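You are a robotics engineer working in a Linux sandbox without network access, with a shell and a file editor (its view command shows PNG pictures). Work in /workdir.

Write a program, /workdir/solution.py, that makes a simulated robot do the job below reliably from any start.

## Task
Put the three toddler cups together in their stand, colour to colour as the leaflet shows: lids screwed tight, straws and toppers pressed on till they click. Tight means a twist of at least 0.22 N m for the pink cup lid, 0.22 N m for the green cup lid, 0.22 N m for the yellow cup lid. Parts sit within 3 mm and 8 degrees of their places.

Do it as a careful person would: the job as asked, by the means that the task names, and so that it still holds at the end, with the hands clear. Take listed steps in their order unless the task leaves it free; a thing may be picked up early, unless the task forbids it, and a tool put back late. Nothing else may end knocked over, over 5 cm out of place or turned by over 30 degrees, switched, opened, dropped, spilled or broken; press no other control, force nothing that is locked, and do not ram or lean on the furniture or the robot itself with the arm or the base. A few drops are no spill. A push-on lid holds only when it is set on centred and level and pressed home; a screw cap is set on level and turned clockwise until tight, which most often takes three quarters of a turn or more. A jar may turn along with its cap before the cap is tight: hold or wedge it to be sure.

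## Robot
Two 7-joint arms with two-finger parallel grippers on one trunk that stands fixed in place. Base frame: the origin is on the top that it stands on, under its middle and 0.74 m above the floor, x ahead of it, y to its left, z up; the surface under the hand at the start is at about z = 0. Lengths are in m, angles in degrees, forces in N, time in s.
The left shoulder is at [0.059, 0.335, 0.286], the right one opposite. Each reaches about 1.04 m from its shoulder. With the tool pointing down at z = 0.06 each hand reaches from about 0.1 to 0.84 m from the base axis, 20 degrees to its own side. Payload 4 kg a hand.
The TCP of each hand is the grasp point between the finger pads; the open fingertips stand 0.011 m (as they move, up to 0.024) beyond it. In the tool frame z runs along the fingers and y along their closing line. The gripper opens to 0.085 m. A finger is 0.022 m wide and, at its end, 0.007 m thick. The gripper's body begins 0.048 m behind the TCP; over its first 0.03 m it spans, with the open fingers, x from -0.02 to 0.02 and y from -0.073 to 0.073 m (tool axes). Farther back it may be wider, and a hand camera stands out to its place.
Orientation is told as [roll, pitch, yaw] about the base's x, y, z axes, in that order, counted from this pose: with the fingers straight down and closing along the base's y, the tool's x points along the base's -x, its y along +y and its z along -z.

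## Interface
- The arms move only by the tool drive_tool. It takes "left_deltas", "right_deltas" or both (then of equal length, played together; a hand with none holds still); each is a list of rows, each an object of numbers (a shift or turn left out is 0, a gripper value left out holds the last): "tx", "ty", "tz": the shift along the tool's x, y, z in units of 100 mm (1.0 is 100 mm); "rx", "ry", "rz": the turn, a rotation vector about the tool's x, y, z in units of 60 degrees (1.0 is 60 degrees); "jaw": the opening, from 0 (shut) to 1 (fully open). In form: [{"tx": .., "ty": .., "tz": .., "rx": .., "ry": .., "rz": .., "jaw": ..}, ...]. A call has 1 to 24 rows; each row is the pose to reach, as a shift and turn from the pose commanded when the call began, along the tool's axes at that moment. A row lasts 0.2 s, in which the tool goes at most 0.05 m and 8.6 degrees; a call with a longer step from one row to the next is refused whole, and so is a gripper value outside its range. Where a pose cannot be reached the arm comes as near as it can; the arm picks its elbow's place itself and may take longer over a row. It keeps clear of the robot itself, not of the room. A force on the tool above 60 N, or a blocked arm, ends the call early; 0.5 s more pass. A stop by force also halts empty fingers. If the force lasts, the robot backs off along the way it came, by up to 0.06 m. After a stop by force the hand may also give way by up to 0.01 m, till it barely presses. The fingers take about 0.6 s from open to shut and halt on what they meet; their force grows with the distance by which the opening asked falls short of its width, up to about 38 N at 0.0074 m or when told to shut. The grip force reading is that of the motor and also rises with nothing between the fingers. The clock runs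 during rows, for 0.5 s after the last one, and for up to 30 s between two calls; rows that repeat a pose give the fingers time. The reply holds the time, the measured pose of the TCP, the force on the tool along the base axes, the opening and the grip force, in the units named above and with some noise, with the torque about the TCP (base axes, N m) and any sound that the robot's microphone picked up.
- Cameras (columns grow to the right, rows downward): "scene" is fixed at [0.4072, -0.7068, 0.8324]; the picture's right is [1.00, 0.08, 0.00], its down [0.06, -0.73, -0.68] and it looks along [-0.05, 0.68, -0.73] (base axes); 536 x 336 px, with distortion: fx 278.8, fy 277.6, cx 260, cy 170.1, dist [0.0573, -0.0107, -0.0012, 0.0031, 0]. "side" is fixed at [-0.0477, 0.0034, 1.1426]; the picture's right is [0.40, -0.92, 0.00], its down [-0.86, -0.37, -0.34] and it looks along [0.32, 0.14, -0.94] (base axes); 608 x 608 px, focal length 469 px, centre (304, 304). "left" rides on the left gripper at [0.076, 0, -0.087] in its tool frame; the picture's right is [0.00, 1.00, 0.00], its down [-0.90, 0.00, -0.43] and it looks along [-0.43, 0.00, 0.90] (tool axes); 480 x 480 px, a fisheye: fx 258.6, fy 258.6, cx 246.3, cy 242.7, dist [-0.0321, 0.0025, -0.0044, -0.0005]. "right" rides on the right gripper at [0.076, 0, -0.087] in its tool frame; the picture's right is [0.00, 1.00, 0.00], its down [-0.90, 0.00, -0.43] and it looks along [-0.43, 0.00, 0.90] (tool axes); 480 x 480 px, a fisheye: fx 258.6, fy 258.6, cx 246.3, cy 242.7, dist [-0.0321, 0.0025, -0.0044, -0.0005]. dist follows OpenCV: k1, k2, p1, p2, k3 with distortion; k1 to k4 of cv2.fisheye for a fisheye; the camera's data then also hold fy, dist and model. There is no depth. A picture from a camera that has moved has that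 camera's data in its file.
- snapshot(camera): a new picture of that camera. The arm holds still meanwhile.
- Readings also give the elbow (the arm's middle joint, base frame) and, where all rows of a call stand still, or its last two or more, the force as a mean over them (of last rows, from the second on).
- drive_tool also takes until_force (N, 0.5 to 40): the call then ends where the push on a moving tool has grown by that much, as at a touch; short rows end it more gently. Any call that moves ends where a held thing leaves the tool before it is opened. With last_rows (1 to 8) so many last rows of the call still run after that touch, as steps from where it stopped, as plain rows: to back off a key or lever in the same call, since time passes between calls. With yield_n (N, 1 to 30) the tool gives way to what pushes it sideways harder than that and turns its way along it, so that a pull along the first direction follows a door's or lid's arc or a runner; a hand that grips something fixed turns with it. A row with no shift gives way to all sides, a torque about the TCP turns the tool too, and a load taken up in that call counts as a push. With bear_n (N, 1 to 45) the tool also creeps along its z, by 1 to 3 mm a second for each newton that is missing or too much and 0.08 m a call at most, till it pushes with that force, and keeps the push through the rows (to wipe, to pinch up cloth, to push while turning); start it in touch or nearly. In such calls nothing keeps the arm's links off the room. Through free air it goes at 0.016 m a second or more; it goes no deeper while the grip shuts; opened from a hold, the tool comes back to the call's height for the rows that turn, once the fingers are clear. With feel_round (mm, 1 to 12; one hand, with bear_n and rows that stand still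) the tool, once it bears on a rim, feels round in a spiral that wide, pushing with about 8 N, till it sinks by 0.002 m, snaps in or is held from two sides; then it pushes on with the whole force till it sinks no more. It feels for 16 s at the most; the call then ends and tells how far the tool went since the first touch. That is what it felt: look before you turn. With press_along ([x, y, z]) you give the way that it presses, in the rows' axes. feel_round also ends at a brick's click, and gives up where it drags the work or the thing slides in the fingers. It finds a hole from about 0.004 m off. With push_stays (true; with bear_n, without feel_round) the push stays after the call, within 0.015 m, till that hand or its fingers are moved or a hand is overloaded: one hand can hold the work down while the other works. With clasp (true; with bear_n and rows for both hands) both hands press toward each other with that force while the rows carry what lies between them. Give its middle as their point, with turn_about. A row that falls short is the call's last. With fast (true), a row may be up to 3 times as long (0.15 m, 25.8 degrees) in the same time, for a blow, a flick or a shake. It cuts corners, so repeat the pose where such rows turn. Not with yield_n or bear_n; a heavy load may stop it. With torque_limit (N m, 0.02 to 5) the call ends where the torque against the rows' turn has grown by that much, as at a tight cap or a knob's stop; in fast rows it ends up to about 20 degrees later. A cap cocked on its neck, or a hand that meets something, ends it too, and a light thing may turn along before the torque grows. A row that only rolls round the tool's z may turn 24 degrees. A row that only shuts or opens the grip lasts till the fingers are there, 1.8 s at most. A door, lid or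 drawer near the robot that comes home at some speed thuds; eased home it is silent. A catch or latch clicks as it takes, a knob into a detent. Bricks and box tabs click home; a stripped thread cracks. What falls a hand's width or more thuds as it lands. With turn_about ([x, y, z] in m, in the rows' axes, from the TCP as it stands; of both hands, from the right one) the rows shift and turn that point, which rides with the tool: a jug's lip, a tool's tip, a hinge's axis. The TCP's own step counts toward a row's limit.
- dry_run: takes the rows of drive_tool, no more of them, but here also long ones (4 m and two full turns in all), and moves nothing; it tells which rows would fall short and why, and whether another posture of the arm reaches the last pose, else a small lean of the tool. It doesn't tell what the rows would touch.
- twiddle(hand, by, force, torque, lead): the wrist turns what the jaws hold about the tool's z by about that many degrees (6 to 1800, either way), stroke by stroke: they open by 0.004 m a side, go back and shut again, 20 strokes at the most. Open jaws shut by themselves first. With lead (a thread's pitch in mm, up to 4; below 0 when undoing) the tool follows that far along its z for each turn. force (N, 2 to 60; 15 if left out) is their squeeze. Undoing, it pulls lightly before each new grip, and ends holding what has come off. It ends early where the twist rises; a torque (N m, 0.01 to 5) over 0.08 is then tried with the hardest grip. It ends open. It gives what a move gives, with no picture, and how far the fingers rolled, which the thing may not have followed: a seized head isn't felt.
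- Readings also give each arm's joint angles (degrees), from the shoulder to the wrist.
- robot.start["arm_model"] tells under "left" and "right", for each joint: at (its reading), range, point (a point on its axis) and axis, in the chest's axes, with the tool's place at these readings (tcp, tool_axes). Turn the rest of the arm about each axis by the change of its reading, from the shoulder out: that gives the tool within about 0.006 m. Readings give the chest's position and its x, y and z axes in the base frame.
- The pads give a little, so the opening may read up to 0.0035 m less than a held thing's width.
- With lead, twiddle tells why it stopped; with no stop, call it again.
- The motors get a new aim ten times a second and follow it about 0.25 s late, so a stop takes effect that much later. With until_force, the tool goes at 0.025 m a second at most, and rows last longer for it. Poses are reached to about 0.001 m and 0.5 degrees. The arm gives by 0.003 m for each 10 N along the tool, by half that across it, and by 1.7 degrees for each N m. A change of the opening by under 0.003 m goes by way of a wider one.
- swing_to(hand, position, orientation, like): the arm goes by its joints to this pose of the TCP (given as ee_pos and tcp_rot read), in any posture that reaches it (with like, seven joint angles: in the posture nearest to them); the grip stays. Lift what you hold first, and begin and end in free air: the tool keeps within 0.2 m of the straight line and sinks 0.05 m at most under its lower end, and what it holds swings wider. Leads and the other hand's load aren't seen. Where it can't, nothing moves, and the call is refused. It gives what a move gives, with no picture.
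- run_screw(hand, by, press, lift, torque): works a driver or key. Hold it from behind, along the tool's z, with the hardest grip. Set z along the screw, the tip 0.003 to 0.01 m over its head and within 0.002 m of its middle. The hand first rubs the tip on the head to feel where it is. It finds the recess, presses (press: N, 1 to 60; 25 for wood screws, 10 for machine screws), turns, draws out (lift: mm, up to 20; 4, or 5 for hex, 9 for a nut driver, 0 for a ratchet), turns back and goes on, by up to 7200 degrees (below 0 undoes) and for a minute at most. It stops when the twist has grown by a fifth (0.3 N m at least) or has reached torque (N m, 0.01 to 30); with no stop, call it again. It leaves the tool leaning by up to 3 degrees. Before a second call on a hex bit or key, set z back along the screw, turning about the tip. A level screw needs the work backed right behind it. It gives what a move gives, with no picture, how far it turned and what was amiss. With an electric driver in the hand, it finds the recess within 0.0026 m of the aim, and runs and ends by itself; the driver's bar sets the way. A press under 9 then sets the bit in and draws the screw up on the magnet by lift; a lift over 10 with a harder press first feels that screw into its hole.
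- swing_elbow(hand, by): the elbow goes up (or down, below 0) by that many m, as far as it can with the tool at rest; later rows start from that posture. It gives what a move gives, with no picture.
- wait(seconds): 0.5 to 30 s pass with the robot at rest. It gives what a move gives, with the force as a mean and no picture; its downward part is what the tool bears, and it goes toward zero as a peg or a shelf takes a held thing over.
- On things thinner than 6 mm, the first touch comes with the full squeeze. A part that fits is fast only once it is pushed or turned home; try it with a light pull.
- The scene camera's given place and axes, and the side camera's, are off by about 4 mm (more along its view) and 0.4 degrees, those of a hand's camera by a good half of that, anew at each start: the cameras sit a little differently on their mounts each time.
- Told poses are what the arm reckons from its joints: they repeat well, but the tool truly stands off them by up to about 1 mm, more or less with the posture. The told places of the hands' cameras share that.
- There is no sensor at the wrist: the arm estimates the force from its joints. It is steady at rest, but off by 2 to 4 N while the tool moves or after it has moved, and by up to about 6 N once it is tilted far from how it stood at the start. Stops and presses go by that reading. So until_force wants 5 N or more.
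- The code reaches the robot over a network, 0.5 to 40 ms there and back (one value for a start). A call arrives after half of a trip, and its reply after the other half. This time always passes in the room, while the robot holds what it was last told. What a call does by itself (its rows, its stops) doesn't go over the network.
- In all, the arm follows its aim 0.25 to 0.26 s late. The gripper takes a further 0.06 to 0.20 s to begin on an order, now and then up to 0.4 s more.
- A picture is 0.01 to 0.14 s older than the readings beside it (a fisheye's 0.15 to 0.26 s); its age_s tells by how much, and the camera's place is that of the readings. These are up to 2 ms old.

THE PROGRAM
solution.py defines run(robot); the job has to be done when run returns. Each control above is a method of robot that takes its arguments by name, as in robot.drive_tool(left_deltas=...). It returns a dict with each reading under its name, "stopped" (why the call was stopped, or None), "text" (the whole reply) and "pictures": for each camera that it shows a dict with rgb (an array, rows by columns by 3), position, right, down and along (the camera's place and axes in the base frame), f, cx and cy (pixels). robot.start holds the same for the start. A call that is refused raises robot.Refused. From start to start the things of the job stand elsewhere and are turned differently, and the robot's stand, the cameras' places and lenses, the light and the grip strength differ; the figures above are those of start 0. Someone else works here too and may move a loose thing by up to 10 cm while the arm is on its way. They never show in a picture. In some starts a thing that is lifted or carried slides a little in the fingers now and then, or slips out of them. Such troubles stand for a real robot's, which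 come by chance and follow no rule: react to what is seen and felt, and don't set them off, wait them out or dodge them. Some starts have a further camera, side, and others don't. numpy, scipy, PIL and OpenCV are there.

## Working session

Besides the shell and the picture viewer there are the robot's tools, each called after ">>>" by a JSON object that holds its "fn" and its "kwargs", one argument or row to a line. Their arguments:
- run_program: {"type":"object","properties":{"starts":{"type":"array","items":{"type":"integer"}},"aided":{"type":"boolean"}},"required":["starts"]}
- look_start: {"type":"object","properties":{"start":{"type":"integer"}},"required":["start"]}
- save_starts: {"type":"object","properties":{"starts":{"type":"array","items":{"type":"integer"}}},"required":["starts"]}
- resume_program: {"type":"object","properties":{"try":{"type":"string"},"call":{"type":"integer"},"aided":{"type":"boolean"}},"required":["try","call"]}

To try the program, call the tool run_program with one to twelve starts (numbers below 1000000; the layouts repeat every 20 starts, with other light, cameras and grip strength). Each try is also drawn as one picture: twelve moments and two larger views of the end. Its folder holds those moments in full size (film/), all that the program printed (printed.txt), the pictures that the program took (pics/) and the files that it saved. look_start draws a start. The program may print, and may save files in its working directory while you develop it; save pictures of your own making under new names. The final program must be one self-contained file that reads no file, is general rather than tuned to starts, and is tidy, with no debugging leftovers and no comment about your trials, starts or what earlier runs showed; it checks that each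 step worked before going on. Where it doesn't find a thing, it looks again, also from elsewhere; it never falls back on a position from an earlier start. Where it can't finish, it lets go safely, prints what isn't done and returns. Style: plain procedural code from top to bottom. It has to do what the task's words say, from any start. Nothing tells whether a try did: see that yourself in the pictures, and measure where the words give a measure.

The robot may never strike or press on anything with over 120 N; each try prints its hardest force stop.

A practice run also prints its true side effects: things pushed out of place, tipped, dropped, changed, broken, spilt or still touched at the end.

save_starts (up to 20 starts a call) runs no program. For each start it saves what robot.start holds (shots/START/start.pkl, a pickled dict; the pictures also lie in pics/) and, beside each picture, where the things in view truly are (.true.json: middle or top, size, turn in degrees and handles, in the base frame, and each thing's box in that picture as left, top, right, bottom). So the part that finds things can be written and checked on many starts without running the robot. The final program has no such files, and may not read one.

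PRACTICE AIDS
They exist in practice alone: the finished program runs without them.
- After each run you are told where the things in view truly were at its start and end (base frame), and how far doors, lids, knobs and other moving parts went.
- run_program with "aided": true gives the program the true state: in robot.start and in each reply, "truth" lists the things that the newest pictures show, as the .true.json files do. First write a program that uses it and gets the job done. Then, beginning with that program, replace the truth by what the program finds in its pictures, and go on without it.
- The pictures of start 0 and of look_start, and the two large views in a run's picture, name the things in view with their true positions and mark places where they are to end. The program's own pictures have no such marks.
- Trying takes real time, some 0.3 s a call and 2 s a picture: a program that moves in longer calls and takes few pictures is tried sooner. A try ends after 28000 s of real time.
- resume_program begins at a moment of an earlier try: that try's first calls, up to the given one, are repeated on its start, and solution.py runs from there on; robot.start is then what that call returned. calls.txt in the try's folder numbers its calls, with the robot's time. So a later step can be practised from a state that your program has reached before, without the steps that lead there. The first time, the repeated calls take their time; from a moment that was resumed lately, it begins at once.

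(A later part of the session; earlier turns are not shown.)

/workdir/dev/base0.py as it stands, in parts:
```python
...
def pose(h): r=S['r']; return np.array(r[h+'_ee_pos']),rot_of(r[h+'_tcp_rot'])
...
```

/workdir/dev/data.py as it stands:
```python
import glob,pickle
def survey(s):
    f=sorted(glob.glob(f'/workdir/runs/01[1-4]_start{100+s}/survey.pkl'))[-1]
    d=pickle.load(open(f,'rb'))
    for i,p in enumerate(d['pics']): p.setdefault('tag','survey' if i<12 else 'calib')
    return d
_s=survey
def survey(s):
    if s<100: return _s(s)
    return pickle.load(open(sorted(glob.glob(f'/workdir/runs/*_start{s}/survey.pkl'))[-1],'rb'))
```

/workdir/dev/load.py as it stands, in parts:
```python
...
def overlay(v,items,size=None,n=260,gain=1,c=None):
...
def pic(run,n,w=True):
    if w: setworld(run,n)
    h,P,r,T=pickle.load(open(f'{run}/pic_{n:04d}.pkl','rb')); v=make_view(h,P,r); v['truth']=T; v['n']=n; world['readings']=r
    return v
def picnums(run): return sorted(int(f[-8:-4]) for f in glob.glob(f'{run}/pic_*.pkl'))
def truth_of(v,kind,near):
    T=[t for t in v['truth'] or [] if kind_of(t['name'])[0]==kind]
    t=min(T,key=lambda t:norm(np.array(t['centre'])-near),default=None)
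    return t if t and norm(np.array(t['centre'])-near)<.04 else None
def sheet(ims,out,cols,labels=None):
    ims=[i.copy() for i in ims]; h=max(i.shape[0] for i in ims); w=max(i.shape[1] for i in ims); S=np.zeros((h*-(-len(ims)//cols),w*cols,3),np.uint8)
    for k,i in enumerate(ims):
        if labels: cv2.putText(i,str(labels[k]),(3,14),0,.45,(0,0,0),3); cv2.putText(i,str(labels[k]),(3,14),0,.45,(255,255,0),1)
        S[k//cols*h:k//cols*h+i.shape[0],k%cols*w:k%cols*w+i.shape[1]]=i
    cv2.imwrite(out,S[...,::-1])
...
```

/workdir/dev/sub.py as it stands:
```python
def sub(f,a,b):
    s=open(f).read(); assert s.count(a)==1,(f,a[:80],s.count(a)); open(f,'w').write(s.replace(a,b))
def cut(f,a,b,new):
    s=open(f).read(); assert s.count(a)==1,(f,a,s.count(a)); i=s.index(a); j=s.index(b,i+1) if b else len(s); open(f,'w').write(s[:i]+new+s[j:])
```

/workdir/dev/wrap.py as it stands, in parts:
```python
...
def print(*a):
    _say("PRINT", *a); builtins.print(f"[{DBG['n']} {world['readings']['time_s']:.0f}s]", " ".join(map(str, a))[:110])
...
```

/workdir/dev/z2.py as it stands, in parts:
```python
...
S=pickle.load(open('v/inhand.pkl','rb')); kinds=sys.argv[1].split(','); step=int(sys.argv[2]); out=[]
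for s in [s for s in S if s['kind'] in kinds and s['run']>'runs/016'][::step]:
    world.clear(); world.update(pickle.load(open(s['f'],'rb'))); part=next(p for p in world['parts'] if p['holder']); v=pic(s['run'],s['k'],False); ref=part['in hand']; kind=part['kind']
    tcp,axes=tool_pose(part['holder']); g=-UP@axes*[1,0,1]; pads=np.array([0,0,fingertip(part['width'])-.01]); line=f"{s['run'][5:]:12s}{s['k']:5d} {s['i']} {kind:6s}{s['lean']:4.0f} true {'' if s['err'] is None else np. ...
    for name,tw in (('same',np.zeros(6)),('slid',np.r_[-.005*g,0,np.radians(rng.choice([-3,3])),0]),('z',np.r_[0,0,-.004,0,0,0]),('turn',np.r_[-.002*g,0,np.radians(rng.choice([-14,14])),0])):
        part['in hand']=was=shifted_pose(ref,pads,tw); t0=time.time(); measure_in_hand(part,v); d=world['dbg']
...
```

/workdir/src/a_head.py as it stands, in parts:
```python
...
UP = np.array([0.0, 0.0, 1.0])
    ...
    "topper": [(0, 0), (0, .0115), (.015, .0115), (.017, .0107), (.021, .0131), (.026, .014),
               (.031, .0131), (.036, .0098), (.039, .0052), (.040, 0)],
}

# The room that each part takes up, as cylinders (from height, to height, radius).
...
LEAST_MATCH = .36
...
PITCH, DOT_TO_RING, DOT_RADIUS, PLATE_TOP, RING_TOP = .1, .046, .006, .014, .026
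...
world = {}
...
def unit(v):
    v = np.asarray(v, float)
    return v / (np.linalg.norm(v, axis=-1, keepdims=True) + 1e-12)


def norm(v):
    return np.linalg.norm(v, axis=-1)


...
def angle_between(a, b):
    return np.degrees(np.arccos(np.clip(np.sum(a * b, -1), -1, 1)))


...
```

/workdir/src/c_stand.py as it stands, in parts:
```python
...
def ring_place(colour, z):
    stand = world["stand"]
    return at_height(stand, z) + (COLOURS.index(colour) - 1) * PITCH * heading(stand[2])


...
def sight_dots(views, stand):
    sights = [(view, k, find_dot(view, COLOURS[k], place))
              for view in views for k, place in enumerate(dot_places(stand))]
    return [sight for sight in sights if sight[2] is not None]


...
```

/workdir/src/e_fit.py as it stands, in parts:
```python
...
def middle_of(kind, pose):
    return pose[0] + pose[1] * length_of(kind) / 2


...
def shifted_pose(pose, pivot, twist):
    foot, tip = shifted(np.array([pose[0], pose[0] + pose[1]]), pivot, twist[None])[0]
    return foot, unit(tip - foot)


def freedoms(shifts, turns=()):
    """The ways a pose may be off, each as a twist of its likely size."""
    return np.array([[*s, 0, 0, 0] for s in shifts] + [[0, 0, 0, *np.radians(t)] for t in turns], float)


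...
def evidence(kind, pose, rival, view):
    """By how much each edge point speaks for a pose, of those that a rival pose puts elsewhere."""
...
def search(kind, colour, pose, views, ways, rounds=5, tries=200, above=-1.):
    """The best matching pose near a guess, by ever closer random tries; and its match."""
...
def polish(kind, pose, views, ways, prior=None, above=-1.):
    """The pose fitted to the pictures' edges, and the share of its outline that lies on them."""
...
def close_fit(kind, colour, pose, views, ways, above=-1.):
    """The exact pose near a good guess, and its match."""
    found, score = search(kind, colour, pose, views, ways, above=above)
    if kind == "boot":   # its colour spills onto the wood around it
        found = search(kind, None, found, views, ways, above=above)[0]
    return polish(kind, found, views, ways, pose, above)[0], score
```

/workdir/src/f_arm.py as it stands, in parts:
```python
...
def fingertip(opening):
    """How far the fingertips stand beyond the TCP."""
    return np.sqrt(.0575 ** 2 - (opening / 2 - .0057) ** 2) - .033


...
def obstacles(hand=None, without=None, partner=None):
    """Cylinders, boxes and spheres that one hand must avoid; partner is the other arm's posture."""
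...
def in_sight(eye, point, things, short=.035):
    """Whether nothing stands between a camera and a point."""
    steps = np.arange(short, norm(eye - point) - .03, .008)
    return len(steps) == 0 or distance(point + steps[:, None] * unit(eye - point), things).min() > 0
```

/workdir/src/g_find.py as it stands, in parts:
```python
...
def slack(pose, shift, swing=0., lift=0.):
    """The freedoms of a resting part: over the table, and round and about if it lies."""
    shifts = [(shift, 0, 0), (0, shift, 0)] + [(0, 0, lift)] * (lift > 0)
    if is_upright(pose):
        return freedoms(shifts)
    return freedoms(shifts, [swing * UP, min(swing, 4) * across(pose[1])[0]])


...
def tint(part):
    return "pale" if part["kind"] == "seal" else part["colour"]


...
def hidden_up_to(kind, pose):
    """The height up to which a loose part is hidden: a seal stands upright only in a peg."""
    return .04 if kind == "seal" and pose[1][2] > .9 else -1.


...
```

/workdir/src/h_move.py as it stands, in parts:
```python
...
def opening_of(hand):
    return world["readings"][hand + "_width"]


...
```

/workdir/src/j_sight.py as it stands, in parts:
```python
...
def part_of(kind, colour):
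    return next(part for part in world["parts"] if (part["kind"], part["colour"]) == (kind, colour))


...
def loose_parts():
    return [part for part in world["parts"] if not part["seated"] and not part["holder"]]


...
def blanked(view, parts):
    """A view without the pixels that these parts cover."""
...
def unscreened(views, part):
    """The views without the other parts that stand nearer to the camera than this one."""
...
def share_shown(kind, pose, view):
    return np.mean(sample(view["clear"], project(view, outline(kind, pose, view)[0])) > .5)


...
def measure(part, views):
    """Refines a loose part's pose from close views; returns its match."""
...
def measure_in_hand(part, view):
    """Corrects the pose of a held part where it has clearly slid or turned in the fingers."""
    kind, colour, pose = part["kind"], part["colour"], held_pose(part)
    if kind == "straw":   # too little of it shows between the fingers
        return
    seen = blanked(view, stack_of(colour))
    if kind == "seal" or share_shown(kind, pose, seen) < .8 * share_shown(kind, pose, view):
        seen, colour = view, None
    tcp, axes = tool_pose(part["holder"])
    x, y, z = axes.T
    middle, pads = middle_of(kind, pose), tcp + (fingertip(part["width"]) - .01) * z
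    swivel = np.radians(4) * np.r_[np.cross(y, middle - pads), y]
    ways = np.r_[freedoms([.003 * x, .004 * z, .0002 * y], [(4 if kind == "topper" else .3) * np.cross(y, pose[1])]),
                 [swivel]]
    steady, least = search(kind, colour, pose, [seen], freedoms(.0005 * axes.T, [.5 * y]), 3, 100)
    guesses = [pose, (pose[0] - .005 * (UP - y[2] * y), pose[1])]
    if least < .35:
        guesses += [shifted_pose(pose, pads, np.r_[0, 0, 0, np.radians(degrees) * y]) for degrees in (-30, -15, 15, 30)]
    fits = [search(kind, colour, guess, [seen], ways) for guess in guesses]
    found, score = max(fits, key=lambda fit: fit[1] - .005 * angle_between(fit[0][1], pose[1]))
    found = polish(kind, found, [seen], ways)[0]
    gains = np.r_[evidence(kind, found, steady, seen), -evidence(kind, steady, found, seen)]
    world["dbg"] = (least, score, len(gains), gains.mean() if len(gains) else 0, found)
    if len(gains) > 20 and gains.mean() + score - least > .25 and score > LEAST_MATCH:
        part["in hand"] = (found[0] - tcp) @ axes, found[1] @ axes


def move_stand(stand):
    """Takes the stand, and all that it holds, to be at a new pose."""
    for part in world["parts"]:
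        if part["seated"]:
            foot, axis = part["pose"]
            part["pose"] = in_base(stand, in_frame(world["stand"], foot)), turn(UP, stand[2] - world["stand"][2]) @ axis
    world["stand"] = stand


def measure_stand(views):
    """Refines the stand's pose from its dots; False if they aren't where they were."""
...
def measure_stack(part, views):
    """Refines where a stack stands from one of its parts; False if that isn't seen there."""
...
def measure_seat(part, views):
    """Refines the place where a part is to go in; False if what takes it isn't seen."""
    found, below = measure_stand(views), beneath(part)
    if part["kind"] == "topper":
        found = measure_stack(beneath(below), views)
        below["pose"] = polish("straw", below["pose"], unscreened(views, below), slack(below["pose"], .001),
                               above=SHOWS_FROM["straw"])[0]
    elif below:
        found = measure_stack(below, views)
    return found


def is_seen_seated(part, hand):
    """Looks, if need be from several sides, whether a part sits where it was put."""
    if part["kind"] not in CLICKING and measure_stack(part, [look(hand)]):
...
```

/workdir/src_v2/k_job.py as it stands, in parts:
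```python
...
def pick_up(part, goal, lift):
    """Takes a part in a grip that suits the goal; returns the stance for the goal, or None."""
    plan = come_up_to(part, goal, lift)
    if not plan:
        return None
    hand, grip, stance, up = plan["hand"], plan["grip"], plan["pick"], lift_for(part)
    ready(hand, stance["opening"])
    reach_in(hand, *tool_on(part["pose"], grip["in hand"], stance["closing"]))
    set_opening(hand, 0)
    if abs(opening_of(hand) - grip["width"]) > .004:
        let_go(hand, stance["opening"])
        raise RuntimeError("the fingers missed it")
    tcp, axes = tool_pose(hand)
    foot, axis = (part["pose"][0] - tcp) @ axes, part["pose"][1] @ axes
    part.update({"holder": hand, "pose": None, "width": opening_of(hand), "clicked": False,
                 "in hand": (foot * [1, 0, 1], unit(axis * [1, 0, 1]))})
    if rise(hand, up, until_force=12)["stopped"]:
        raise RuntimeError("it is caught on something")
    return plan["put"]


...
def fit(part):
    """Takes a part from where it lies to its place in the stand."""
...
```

```bash
cd /workdir; cat > /tmp/e2.py <<'EOF'
exec(open('dev/sub.py').read())
f='src/j_sight.py'
cut(f,"    x, y, z = axes.T\n    middle, pads","def move_stand(",'''    x, y, z = axes.T
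    falls = [axes @ (down * [1, 0, 1]) for down in (-UP @ axes, part["down"])]   # now, and when it was lifted
    middle, pads = middle_of(kind, pose), tcp + (fingertip(part["width"]) - .01) * z
    swivel = np.radians(3) * np.r_[np.cross(y, middle - pads), y]
    ways = np.r_[freedoms([.003 * falls[0], .0012 * falls[1], .0004 * x, .0004 * z, .0002 * y],
                          [(4 if kind == "topper" else .3) * np.cross(y, pose[1])]), [swivel]]
    steady, least = search(kind, colour, pose, [seen], freedoms(.0004 * axes.T, [.4 * y]), 3, 100)
    guesses = [pose] + [(pose[0] + .005 * fall, pose[1]) for fall in falls]
    if least < .35:
        guesses += [shifted_pose(pose, pads, np.r_[0, 0, 0, np.radians(degrees) * y]) for degrees in (-26, -13, 13, 26)]
    fits = [(*search(kind, colour, guess, [seen], ways), guess) for guess in guesses]
    found, score, guess = max(fits, key=lambda fit: fit[1] - .005 * angle_between(fit[0][1], pose[1]))
    found = polish(kind, found, [seen], ways, guess)[0]
    gains = np.r_[evidence(kind, found, steady, seen), -evidence(kind, steady, found, seen)]
    world["dbg"] = (least, score, len(gains), gains.mean() if len(gains) else 0, found)
    if len(gains) > 20 and gains.mean() + score - least > .25 and score > LEAST_MATCH:
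        part["in hand"] = (found[0] - tcp) @ axes, found[1] @ axes


''')
sub('src/k_job.py','''"width": opening_of(hand), "clicked": False,''','''"width": opening_of(hand), "clicked": False, "down": -UP @ axes,''')
s=open('dev/z2.py').read()
s=s.replace("pads=np.array","part['down']=np.array([0,0,1.]) if kind=='seal' else g; pads=np.array").replace("np.r_[0,0,-.004,0,0,0]","np.r_[-.004*part['down'],0,0,0]").replace("s['run']>'runs/016'","s['run']>'runs/017'")
open('dev/z2.py','w').write(s)
EOF
python3 /tmp/e2.py; export OMP_NUM_THREADS=1 OPENBLAS_NUM_THREADS=1; time python3 dev/z2.py seal,boot,cup,lid,topper 1; cat v/fake{14,17,1,2}.txt; tail -5 v/fake14/log.txt
```

```text
018_start5     80 0 boot     0 true [-0.1 -0.   6.2] | ACC 0.40>0.91 n106 g 0.58 e-7.3,-0.0 a 0.2 | ACC 0.19>0.92 n140 g 0.73 e-7.5, 0.2 a 0.0 | ACC 0.21>0.92 n125 g 0.45 e-6.0, 2.4 a 6.9 | ACC 0.15>0.92 n158 g 0.37 e-9.5, 2.9 a 5.9
018_start5     83 1 boot     0 true [ 0.6 -0.1  6.3] | ACC 0.40>0.90 n 80 g 0.64 e-7.3,-0.3 a 0.7 | ACC 0.18>0.90 n134 g 0.79 e-5.6,-0.4 a 0.1 | ACC 0.17>0.88 n136 g 0.79 e-5.9,-0.1 a 0.4 | ACC 0.14>0.87 n111 g 0.76 e-7.7, 1.0 a 1.7
018_start5    115 0 boot     0 true [-1.4  0.3  4.6] | ACC 0.54>0.94 n132 g 0.30 e-4.0, 0.8 a 1.8 | ACC 0.30>0.94 n129 g 0.56 e-3.4,-0.1 a 0.7 | ACC 0.34>0.94 n130 g 0.58 e-3.8, 0.5 a 1.5 | ACC 0.27>0.95 n153 g 0.34 e-6.2, 4.8 a11.1
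018_start5    118 1 boot     0 true [-1.5  0.3  4.9] | ACC 0.55>0.94 n116 g 0.45 e-4.1, 0.7 a 1.0 | ACC 0.29>0.93 n122 g 0.75 e-3.6, 0.1 a 0.6 | ACC 0.39>0.93 n124 g 0.66 e-3.7, 0.4 a 0.9 | ACC 0.38>0.86 n128 g 0.06 e-0.2,-5.1 a12.0
018_start5    274 0 cup    -30 true [ 3.3 -0.1  1.8] | ACC 0.61>0.90 n137 g 0.55 e-3.3, 0.3 a 0.3 | ACC 0.39>0.92 n152 g 0.54 e-3.7, 0.8 a 1.0 | ACC 0.50>0.90 n166 g 0.36 e-3.3, 0.3 a 0.3 | ACC 0.26>0.86 n166 g 0.53 e-3.6, 0.6 a 0.1
018_start5    278 1 cup    -30 true [ 7.  -0.3  4.9] | ACC 0.55>0.90 n134 g 0.53 e-8.1, 2.9 a 2.3 | ACC 0.46>0.89 n127 g 0.55 e-7.7, 2.5 a 2.4 | ACC 0.55>0.90 n126 g 0.49 e-7.3, 3.7 a 3.2 | ACC 0.20>0.87 n175 g 0.45 e-7.4, 5.7 a 4.2
seal same 36 acc 0 []
seal slid 36 acc 32 [[0.5, 3.7, 1.2], [1.1, 4.7, 2.5], [1.9, 5.0, 4.0]]
seal z 36 acc 25 [[0.2, 0.9, 0.4], [0.6, 1.4, 1.6], [0.8, 3.3, 1.9]]
seal turn 36 acc 25 [[0.6, 0.5, 1.5], [1.6, 6.5, 7.9], [6.1, 8.4, 13.2]]
boot same 58 acc 4 [[5.7, 0.5, 0.8], [7.3, 0.8, 1.6], [7.3, 0.8, 1.8]]
boot slid 58 acc 57 [[0.5, 0.4, 0.7], [1.6, 0.9, 1.6], [7.5, 2.2, 6.1]]
boot z 58 acc 43 [[0.5, 0.3, 0.7], [1.3, 0.6, 1.4], [6.0, 2.4, 6.9]]
boot turn 58 acc 55 [[1.4, 1.6, 2.6], [3.9, 4.8, 9.9], [9.5, 5.4, 12.0]]
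cup same 50 acc 2 [[5.7, 1.6, 1.3], [7.6, 2.7, 2.1], [8.1, 2.9, 2.3]]
cup slid 50 acc 50 [[0.3, 0.5, 0.4], [0.6, 1.4, 1.0], [7.7, 6.7, 5.9]]
cup z 50 acc 50 [[0.3, 0.5, 0.4], [0.7, 1.0, 0.8], [7.3, 6.6, 5.8]]
cup turn 50 acc 47 [[0.5, 1.1, 0.6], [0.9, 8.7, 7.8], [7.4, 12.2, 10.1]]
lid same 48 acc 0 []
lid slid 48 acc 47 [[0.5, 0.3, 0.5], [0.9, 0.5, 1.2], [3.8, 3.4, 15.2]]
lid z 48 acc 26 [[0.4, 0.1, 0.3], [0.7, 0.2, 0.7], [0.7, 0.3, 1.0]]
lid turn 48 acc 36 [[0.8, 1.9, 6.4], [1.6, 3.9, 13.5], [2.7, 4.1, 14.3]]
topper same 42 acc 0 []
topper slid 42 acc 34 [[0.5, 0.6, 1.2], [0.8, 1.0, 2.3], [1.1, 1.8, 3.6]]
topper z 42 acc 17 [[0.3, 0.2, 0.8], [0.7, 0.6, 1.3], [1.1, 0.7, 1.5]]
topper turn 42 acc 14 [[0.8, 4.7, 11.2], [3.3, 6.8, 13.9], [7.6, 7.2, 14.3]]
--- layout 14
[703 983s] All three cups are together.
    sim 983s swing 408s calls 703 cpu 55s
--- layout 17
[783 1126s] All three cups are together.
    sim 1126s swing 503s calls 783 cpu 104s
--- layout 1
[736 1052s] All three cups are together.
    sim 1052s swing 454s calls 736 cpu 81s
--- layout 2
[697 974s] route left 0.02 False 2 cpu 0.1
[701 977s] stack yellow topper True score 0.00 [0.2762 0.0492 0.167 ] off ring [-0.  0.] no truth
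[701 977s] route left 0.02 False 2 cpu 0.1
[703 983s] PRINT All three cups are together.
[703 983s] END cpu 55
real	3m14.799s
user	3m11.957s
sys	0m0.986s
```

```bash
cd /workdir; sed -n '/^def measure_in_hand/,/^def move_stand/p' src/j_sight.py; for s in 0 3 5 8 11 14 17 1 2 4 6 7 9 10 12 13 15 16 18 19; do echo -n "$s: "; tail -2 v/fake$s.txt 2>/dev/null | tr '\n' ' '; echo; done; ls v/fakedone; ps aux | grep fake | head -3
```

```text
def measure_in_hand(part, view):
    """Corrects the pose of a held part where it has clearly slid or turned in the fingers."""
    kind, colour, pose = part["kind"], part["colour"], held_pose(part)
    if kind == "straw":   # too little of it shows between the fingers
        return
    seen = blanked(view, stack_of(colour))
    if kind == "seal" or share_shown(kind, pose, seen) < .8 * share_shown(kind, pose, view):
        seen, colour = view, None
    tcp, axes = tool_pose(part["holder"])
    x, y, z = axes.T
    falls = [axes @ (down * [1, 0, 1]) for down in (-UP @ axes, part["down"])]   # now, and when it was lifted
    middle, pads = middle_of(kind, pose), tcp + (fingertip(part["width"]) - .01) * z
    swivel = np.radians(3) * np.r_[np.cross(y, middle - pads), y]
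    ways = np.r_[freedoms([.003 * falls[0], .0012 * falls[1], .0004 * x, .0004 * z, .0002 * y],
                          [(4 if kind == "topper" else .3) * np.cross(y, pose[1])]), [swivel]]
    steady, least = search(kind, colour, pose, [seen], freedoms(.0004 * axes.T, [.4 * y]), 3, 100)
    guesses = [pose] + [(pose[0] + .005 * fall, pose[1]) for fall in falls]
    if least < .35:
        guesses += [shifted_pose(pose, pads, np.r_[0, 0, 0, np.radians(degrees) * y]) for degrees in (-26, -13, 13, 26)]
    fits = [(*search(kind, colour, guess, [seen], ways), guess) for guess in guesses]
    found, score, guess = max(fits, key=lambda fit: fit[1] - .005 * angle_between(fit[0][1], pose[1]))
    found = polish(kind, found, [seen], ways, guess)[0]
    gains = np.r_[evidence(kind, found, steady, seen), -evidence(kind, steady, found, seen)]
    world["dbg"] = (least, score, len(gains), gains.mean() if len(gains) else 0, found)
    if len(gains) > 20 and gains.mean() + score - least > .25 and score > LEAST_MATCH:
        part["in hand"] = (found[0] - tcp) @ axes, found[1] @ axes


def move_stand(stand):
0: [700 981s] All three cups are together.     sim 981s swing 405s calls 700 cpu 45s 
3: [737 1031s] All three cups are together.     sim 1031s swing 429s calls 737 cpu 66s 
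5: [740 1030s] All three cups are together.     sim 1030s swing 430s calls 740 cpu 73s 
8: [713 997s] All three cups are together.     sim 997s swing 416s calls 713 cpu 42s 
11: [697 958s] All three cups are together.     sim 958s swing 378s calls 697 cpu 58s 
14: [703 983s] All three cups are together.     sim 983s swing 408s calls 703 cpu 55s 
17: [783 1126s] All three cups are together.     sim 1126s swing 503s calls 783 cpu 104s 
1: [736 1052s] All three cups are together.     sim 1052s swing 454s calls 736 cpu 81s 
2: [709 978s] All three cups are together.     sim 978s swing 401s calls 709 cpu 64s 
4: [709 987s] All three cups are together.     sim 987s swing 408s calls 709 cpu 66s 
6: [700 998s] All three cups are together.     sim 998s swing 420s calls 700 cpu 58s 
7: [698 953s] All three cups are together.     sim 953s swing 378s calls 698 cpu 55s 
9: [741 1007s] All three cups are together.     sim 1007s swing 413s calls 741 cpu 85s 
10: [714 1000s] All three cups are together.     sim 1000s swing 420s calls 714 cpu 63s 
12: --- layout 12 
13: 
15: 
16: 
18: 
19: 
agent    20658  0.0  0.0   7696  3240 ?        S    23:55   0:00 timeout 400 python3 dev/fake.py 12
agent    20711  0.0  0.0   4320  2688 ?        S    23:56   0:00 grep fakels: cannot access 'v/fakedone': No such file or directory
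```

```bash
cd /workdir; cat > /tmp/e2.py <<'EOF'
exec(open('dev/sub.py').read())
f='src/j_sight.py'
cut(f,"    guesses = [pose] + [(pose[0] + .005","    found = polish(kind, found, [seen]",'''    guesses = [pose] + [(pose[0] + .005 * fall, pose[1]) for fall in falls]
    if least < .4:
        guesses += [shifted_pose(pose, pads, np.r_[0, 0, 0, np.radians(degrees) * y]) for degrees in (-13, 13, -26, 26)]
    found, score, guess = pose, -1, pose
    for k, start in enumerate(guesses):
        fitted, fitted_score = search(kind, colour, start, [seen], ways)
        if fitted_score > score + (.05 if k > 1 else 0):
            found, score, guess = fitted, fitted_score, start
''')
sub(f,"swivel = np.radians(3)","swivel = np.radians(4)")
EOF
python3 /tmp/e2.py; export OMP_NUM_THREADS=1 OPENBLAS_NUM_THREADS=1; time python3 dev/z2.py seal,cup,topper 1
```

```text
018_start5    274 0 cup    -30 true [ 3.3 -0.1  1.8] | ACC 0.69>0.91 n137 g 0.43 e-3.8, 1.1 a 0.9 | ACC 0.38>0.92 n151 g 0.57 e-3.7, 0.9 a 1.0 | ACC 0.49>0.91 n164 g 0.40 e-3.7, 1.0 a 1.0 | ACC 0.19>0.89 n147 g 0.60 e-3.2,-0.1 a 0.3
018_start5    278 1 cup    -30 true [ 7.  -0.3  4.9] | ACC 0.55>0.90 n133 g 0.53 e-7.3, 4.0 a 3.2 | ACC 0.46>0.87 n130 g 0.52 e-7.9, 2.4 a 2.3 | ACC 0.54>0.88 n129 g 0.50 e-7.9, 2.8 a 2.4 | ACC 0.17>0.88 n186 g 0.50 e-7.3, 4.9 a 3.6
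seal same 36 acc 0 []
seal slid 36 acc 32 [[0.2, 0.4, 0.4], [0.7, 1.1, 1.7], [1.2, 5.1, 2.1]]
seal z 36 acc 25 [[0.2, 2.5, 0.7], [0.7, 3.3, 2.0], [0.8, 3.9, 3.8]]
seal turn 36 acc 32 [[0.2, 1.1, 1.2], [1.2, 1.9, 3.3], [1.3, 3.3, 4.3]]
cup same 50 acc 2 [[5.6, 2.5, 2.1], [7.0, 3.7, 3.0], [7.3, 4.0, 3.2]]
cup slid 50 acc 50 [[0.3, 0.5, 0.4], [0.7, 1.4, 1.2], [7.9, 9.4, 8.3]]
cup z 50 acc 49 [[0.3, 0.5, 0.4], [0.8, 1.7, 1.4], [7.9, 9.4, 8.5]]
cup turn 50 acc 50 [[0.5, 1.1, 0.5], [1.1, 8.0, 7.8], [7.3, 12.1, 10.1]]
topper same 42 acc 0 []
topper slid 42 acc 36 [[0.3, 0.4, 1.1], [0.8, 1.1, 2.1], [1.5, 1.9, 3.7]]
topper z 42 acc 14 [[0.2, 0.3, 1.0], [0.5, 0.7, 2.1], [1.6, 1.3, 2.9]]
topper turn 42 acc 7 [[1.0, 4.4, 8.0], [4.1, 6.3, 13.7], [4.5, 6.6, 14.1]]
real	2m36.628s
user	2m25.341s
sys	0m0.746s
```

```bash
cd /workdir; python3 - <<'EOF'
exec(open('dev/sub.py').read())
sub('src/j_sight.py','''    world["dbg"] = (least, score, len(gains), gains.mean() if len(gains) else 0, found)\n''','')
sub('src/a_head.py','''(.039, .0052), (.040, 0)],
}''','''(.039, .0052), (.040, 0)],
    "ring": [(0, 0), (0, .035), (.012, .035), (.012, .030), (0, .030)],
}''')
EOF
cat > dev/z3.py <<'EOF'
exec(open('dev/load.py').read())
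S=pickle.load(open('v/inhand.pkl','rb')); ims=[]; lab=[]
K=[s for s in S if s['kind']=='boot' and s['run']>'runs/017']
for a,b in zip(K,K[1:]):
    if a['f']!=b['f']: continue
    world.clear(); world.update(pickle.load(open(a['f'],'rb'))); part=next(p for p in world['parts'] if p['holder']); V=[pic(s['run'],s['k'],False) for s in (a,b)]
    ok=measure_stand(V); B=[blanked(v,world['parts']) for v in V]; pose=(ring_place(part['colour'],PLATE_TOP),UP); line=f"{a['run'][5:]} {a['k']} dots {len(sight_dots(B,world['stand']))}"
    for W in (B[:1],B):
      for off in ([0.002,-.002,0],[.03,.0,0],[-.01,.015,0]):
        p=(pose[0]+off,UP); f,sc=close_fit('ring',None,p,W,slack(p,.003)); line+=f" | {sc:.2f} {np.round((f[0]-pose[0])[:2]*1000,1)}"
    print(line)
    if len(ims)<12: ims.append(overlay(V[0],[('ring',pose)],.13)); lab.append(line[:22])
sheet(ims,'v/ring.png',4,lab)
EOF
export OMP_NUM_THREADS=1 OPENBLAS_NUM_THREADS=1; python3 dev/z3.py
```

```text
018_start10 79 dots 3 | 0.88 [-0.7  0.1] | 0.15 [32.2  4.9] | 0.88 [-1.   1.1] | 0.83 [-0.9 -0.3] | 0.65 [8.  5.6] | 0.70 [-3.8  5.6]
018_start10 110 dots 3 | 0.89 [-1.1 -0.2] | 0.68 [10.9  1.8] | 0.72 [-1.1  5. ] | 0.86 [-0.  -0.3] | 0.61 [ 9.9 -4.2] | 0.66 [-0.8  5. ]
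018_start10 143 dots 4 | 0.85 [-1.6 -0.1] | 0.77 [8.  1.4] | 0.84 [-1.8  0.7] | 0.80 [-1.4 -0.2] | 0.47 [14.6 -0.5] | 0.65 [-4.   5.4]
018_start11 81 dots 1 | 0.92 [-0.9 -0.9] | 0.69 [11.1  1.4] | 0.92 [-1.6  0.2] | 0.86 [-0.6  0. ] | 0.63 [10.2  1.6] | 0.62 [-2.2  5.4]
018_start11 118 dots 5 | 0.86 [-0.6 -0.8] | 0.64 [14.4  3.5] | 0.79 [-0.2  4.8] | 0.86 [3.8 1.8] | 0.72 [11.9  2.4] | 0.68 [-3.4  5.8]
018_start11 152 dots 1 | 0.84 [-0.5  0.8] | 0.11 [30.4 -0.4] | 0.68 [-2.1  7.4] | 0.79 [-0.5  0.8] | 0.29 [22.2  4.3] | 0.61 [2.1 5.4]
018_start12 81 dots 2 | 0.90 [-1.1 -1.2] | 0.01 [30.   6.8] | 0.65 [-3.2  4.8] | 0.78 [-0.4 -0.9] | 0.42 [15.1 -4.5] | 0.78 [-1.6 -0.5]
018_start12 117 dots 1 | 0.87 [ 0.2 -0.6] | 0.67 [11. -1.] | 0.87 [ 0.1 -0.5] | 0.83 [ 0.2 -0.6] | 0.65 [ 7. -2.] | 0.66 [-1.   4.4]
018_start12 150 dots 2 | 0.86 [0.1 1. ] | 0.36 [29.9  0.7] | 0.89 [-0.3  1.2] | 0.78 [0.7 0.4] | 0.65 [13.3  1.7] | 0.61 [3.3 4.9]
018_start14 78 dots 0 | 0.81 [-1.2 -0.8] | 0.57 [20.8 -0.5] | 0.62 [-2.4  5.7] | 0.77 [-1.1 -0.7] | 0.54 [15.1  0.7] | 0.64 [0.7 3.7]
018_start14 147 dots 3 | 0.91 [-0.9 -0.4] | 0.46 [20.9 -0.5] | 0.93 [-1.  -0.2] | 0.82 [ 0.2 -0.6] | 0.67 [10.5 -0.4] | 0.66 [-1.7  4.7]
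018_start14 180 dots 3 | 0.91 [-0.4 -0.6] | 0.82 [30.  -0.4] | 0.79 [-2.4  6.5] | 0.84 [-0.3 -0.1] | 0.54 [14.3 -2.4] | 0.62 [-3.5  5.5]
018_start14 215 dots 0 | 0.83 [-0.8 -0.8] | 0.64 [13.4 -0.8] | 0.66 [-0.5  4.6] | 0.77 [ 0.4 -1.8] | 0.61 [12.3 -0.6] | 0.66 [1.7 3.6]
018_start14 283 dots 0 | 0.81 [-0.9 -0.4] | 0.63 [12.3 -0.5] | 0.61 [-2.8  3.7] | 0.76 [-0.1 -1.4] | 0.39 [20.3 -2.1] | 0.76 [-1.  -0.3]
018_start14 358 dots 0 | 0.80 [ 0.7 -1.2] | 0.58 [14.6 -1.7] | 0.68 [-0.   4.6] | 0.76 [-0.2 -1.4] | 0.56 [13.6 -1.7] | 0.75 [-1.5 -0.6]
018_start14 428 dots 3 | 0.95 [-1.  -0.7] | 0.51 [25.6 -3.1] | 0.75 [-1.5  6.4] | 0.83 [-1.  -0.7] | 0.60 [14.4 -2.3] | 0.66 [-3.1  4.8]
018_start17 79 dots 3 | 0.81 [-0.3 -0.6] | 0.69 [8.7 1.7] | 0.83 [-1.6  0.9] | 0.79 [-1.1 -0.6] | 0.68 [6.1 1.7] | 0.66 [-0.2  6.8]
018_start17 115 dots 5 | 0.90 [-0.9 -0.2] | 0.16 [26.5  1.2] | 0.77 [-0.7  4.9] | 0.81 [-0.9 -0.2] | 0.22 [22.6  0. ] | 0.80 [1.1 3.9]
018_start17 150 dots 2 | 0.78 [ 4.1 -0.6] | 0.23 [24.1  1.8] | 0.84 [-1.9  0.6] | 0.77 [-0.5 -1.3] | 0.20 [25.6  0.7] | 0.77 [-1.4 -0.5]
018_start3 81 dots 2 | 0.84 [-0.1 -0.3] | 0.73 [7.9 1.4] | 0.70 [-1.4  5. ] | 0.84 [0.1 0. ] | 0.27 [26.3  5.5] | 0.81 [0.1 0.3]
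018_start3 114 dots 2 | 0.90 [-0.7  0.8] | 0.68 [11.1 -0.2] | 0.89 [-1.3  1.5] | 0.85 [-0.  0.] | 0.28 [18.8  4.7] | 0.84 [-0.5  0.4]
018_start3 148 dots 3 | 0.82 [-1.6  0.2] | 0.27 [18.5 -2. ] | 0.65 [-5.4  3.8] | 0.80 [-0.1  0.1] | 0.54 [9.4 1.2] | 0.79 [-1.8  1.3]
018_start5 80 dots 1 | 0.92 [-0.7 -0.2] | 0.65 [13.  0.] | 0.93 [-1.4  0.7] | 0.85 [-0.7  0.1] | 0.65 [9.8 0.2] | 0.86 [-0.9  0.5]
018_start5 115 dots 1 | 0.90 [-0.8 -0.2] | 0.52 [15.   0.8] | 0.68 [-2.3  6. ] | 0.84 [-0.2 -0.1] | 0.63 [ 9.5 -1.7] | 0.82 [-0.5  0.5]
018_start5 168 dots 0 | 0.80 [-2.   0.2] | 0.56 [13.1  0.3] | 0.79 [-2.1  0.4] | 0.79 [-1.5 -0.4] | 0.41 [13.1  1.9] | 0.78 [-2.1  0.4]
018_start5 239 dots 2 | 0.87 [ 0.5 -0.2] | 0.65 [26.8  2.9] | 0.87 [-0.2  1. ] | 0.77 [0.7 0.1] | 0.53 [13.4  0.7] | 0.75 [-0.2  1. ]
018_start8 79 dots 1 | 0.94 [-0.8 -0.2] | 0.48 [21.5 -2.9] | 0.93 [-1.3  0.3] | 0.83 [-0.8 -0. ] | 0.63 [11.7 -1.1] | 0.42 [-4.9 14.4]
018_start8 114 dots 2 | 0.87 [-0.8 -1. ] | 0.61 [10.3  1.3] | 0.63 [-2.9  5.3] | 0.78 [0.2 0.2] | 0.51 [9.4 3.5] | 0.54 [-1.4  4.5]
018_start8 148 dots 1 | 0.82 [-1.7 -1.6] | 0.49 [10.1 -8.9] | 0.81 [-2.3 -0.4] | 0.80 [-0.9 -0.8] | 0.61 [ 5.1 -1.9] | 0.61 [-2.7  4.2]
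```

```bash
cd /workdir; python3 - <<'EOF'
exec(open('dev/sub.py').read())
sub('src/j_sight.py','''    elif below:
        found = measure_stack(below, views)
    return found
''','''    elif below:
        found = measure_stack(below, views)
    elif not found:
        ring, views = (ring_place(part["colour"], PLATE_TOP), UP), [blanked(view, world["parts"]) for view in views]
        found = search("ring", None, ring, views, slack(ring, .001), 4, 100)[1] > .7
    return found
''')
EOF
cat > dev/z4.py <<'EOF'
exec(open('dev/load.py').read())
out=[]
for run in sorted(glob.glob('runs/01[678]_*'))[int(sys.argv[1])::2]:
  N=picnums(run); W=sorted(glob.glob(run+'/world_*.pkl')); num=lambda f:int(re.search(r'world_(\d+)',f).group(1))
  for f,g in zip(W,W[1:]):
    if not f.endswith('fit.pkl') or not g.endswith('put.pkl'): continue
    ks=[k for k in N if num(f)<k<=num(g)]
    world.clear(); world.update(pickle.load(open(f,'rb'))); part=world['current']; part=part_of(part['kind'],part['colour'])
    if len(ks)>4 or not part['pose'] or world.get('unsure'): continue
    point=middle_of(part['kind'],part['pose']); views=[]
    for k in ks[:2]:
        v=pic(run,k,False); views.append(v)
        for p in loose_parts():
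            if not p['pose'] or norm((p['pose'][0]-point)[:2])>.2: continue
            kind,pose=p['kind'],p['pose']; m=middle_of(kind,pose); seen,=unscreened([v],p); above=hidden_up_to(kind,pose)
            if norm(m-v['eye'])<.32 and share_shown(kind,pose,seen)>.7 and in_sight(v['eye'],m,obstacles(without=p)):
                sc=search(kind,tint(p),pose,[seen],slack(pose,.004,5,.002),5,100,above)[1]; t=truth_of(v,kind,m)
                out.append(dict(run=run,k=k,f=f,what='gone',kind=kind,colour=p['colour'],sc=sc,pose=pose,target=p is part,d=None if not t else norm(t['centre']-m),far=norm(m-v['eye']),endon=abs(unit(m-v['eye'])@pose[1])))
        if part['kind']=='seal':
            sc=measure(part,views); m=middle_of('seal',part['pose']); t=truth_of(v,'seal',m)
            out.append(dict(run=run,k=k,f=f,what='measure',kind='seal',colour=part['colour'],sc=sc,pose=part['pose'],n=len(views),d=None if not t else norm(t['centre']-m)))
pickle.dump(out,open(f'v/z4_{sys.argv[1]}.pkl','wb'))
EOF
export OMP_NUM_THREADS=1 OPENBLAS_NUM_THREADS=1; time (python3 dev/z4.py 0 & python3 dev/z4.py 1; wait); cat > dev/z5.py <<'EOF'
import pickle,numpy as np
out=sum((pickle.load(open(f'v/z4_{i}.pkl','rb')) for i in (0,1)),[])
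for what in ('gone','measure'):
  for kind in ('boot','cup','seal','lid','straw','topper'):
    K=[o for o in out if o['what']==what and o['kind']==kind]
    if not K: continue
    print(what,kind,len(K),np.round(np.percentile([o['sc'] for o in K],[0,2,10,50]),2))
    for o in K:
        if o['sc']<.4: print('    ',o['run'][5:],o['k'],o['colour'],f"{o['sc']:.2f}",o['d'] and round(o['d']*1000),{k:round(o[k],2) for k in ('far','endon','target','n') if k in o})
EOF
python3 dev/z5.py;  for s in 12 13 15 16 18 19; do echo -n "$s: "; tail -2 v/fake$s.txt 2>/dev/null | tr '\n' ' '; echo; done
```

```text
12: [707 988s] All three cups are together.     sim 988s swing 411s calls 707 cpu 78s 
13: [738 1032s] All three cups are together.     sim 1032s swing 431s calls 738 cpu 91s 
15: [700 976s] All three cups are together.     sim 976s swing 399s calls 700 cpu 58s 
16: --- layout 16 
18: 
19: Traceback (most recent call last):
  File "/workdir/dev/z4.py", line 8, in <module>
    world.clear(); world.update(pickle.load(open(f,'rb'))); part=world['current']; part=part_of(part['kind'],part['colour'])
                                                                 ~~~~~^^^^^^^^^^^
KeyError: 'current'
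Traceback (most recent call last):
  File "/workdir/dev/z4.py", line 8, in <module>
    world.clear(); world.update(pickle.load(open(f,'rb'))); part=world['current']; part=part_of(part['kind'],part['colour'])
                                                                 ~~~~~^^^^^^^^^^^
KeyError: 'current'

real	0m0.918s
user	0m1.094s
sys	0m0.106s
Traceback (most recent call last):
  File "/workdir/dev/z5.py", line 2, in <module>
    out=sum((pickle.load(open(f'v/z4_{i}.pkl','rb')) for i in (0,1)),[])
  File "/workdir/dev/z5.py", line 2, in <genexpr>
    out=sum((pickle.load(open(f'v/z4_{i}.pkl','rb')) for i in (0,1)),[])
                         ~~~~^^^^^^^^^^^^^^^^^^^^^^
FileNotFoundError: [Errno 2] No such file or directory: 'v/z4_0.pkl'
```

```bash
cd /workdir; sed -i "s#runs/01\[678\]_\*#runs/01[78]_*#" dev/z4.py; export OMP_NUM_THREADS=1 OPENBLAS_NUM_THREADS=1; time (python3 dev/z4.py 0 & python3 dev/z4.py 1; wait); python3 dev/z5.py
```

```text
gone boot 58 [0.79 0.83 0.87 0.95]
gone cup 82 [0.71 0.73 0.76 0.87]
gone seal 38 [0.16 0.2  0.52 0.65]
     018_start8 133 yellow 0.21 None {'far': np.float64(0.22), 'endon': np.float64(0.14), 'target': 0}
     018_start8 136 yellow 0.16 None {'far': np.float64(0.25), 'endon': np.float64(0.3), 'target': 0}
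gone lid 58 [0.78 0.79 0.81 0.9 ]
gone straw 86 [0.64 0.69 0.72 0.8 ]
gone topper 124 [0.65 0.69 0.74 0.82]
measure seal 32 [0.53 0.54 0.56 0.67]
real	0m48.259s
user	0m52.891s
sys	0m1.461s
```

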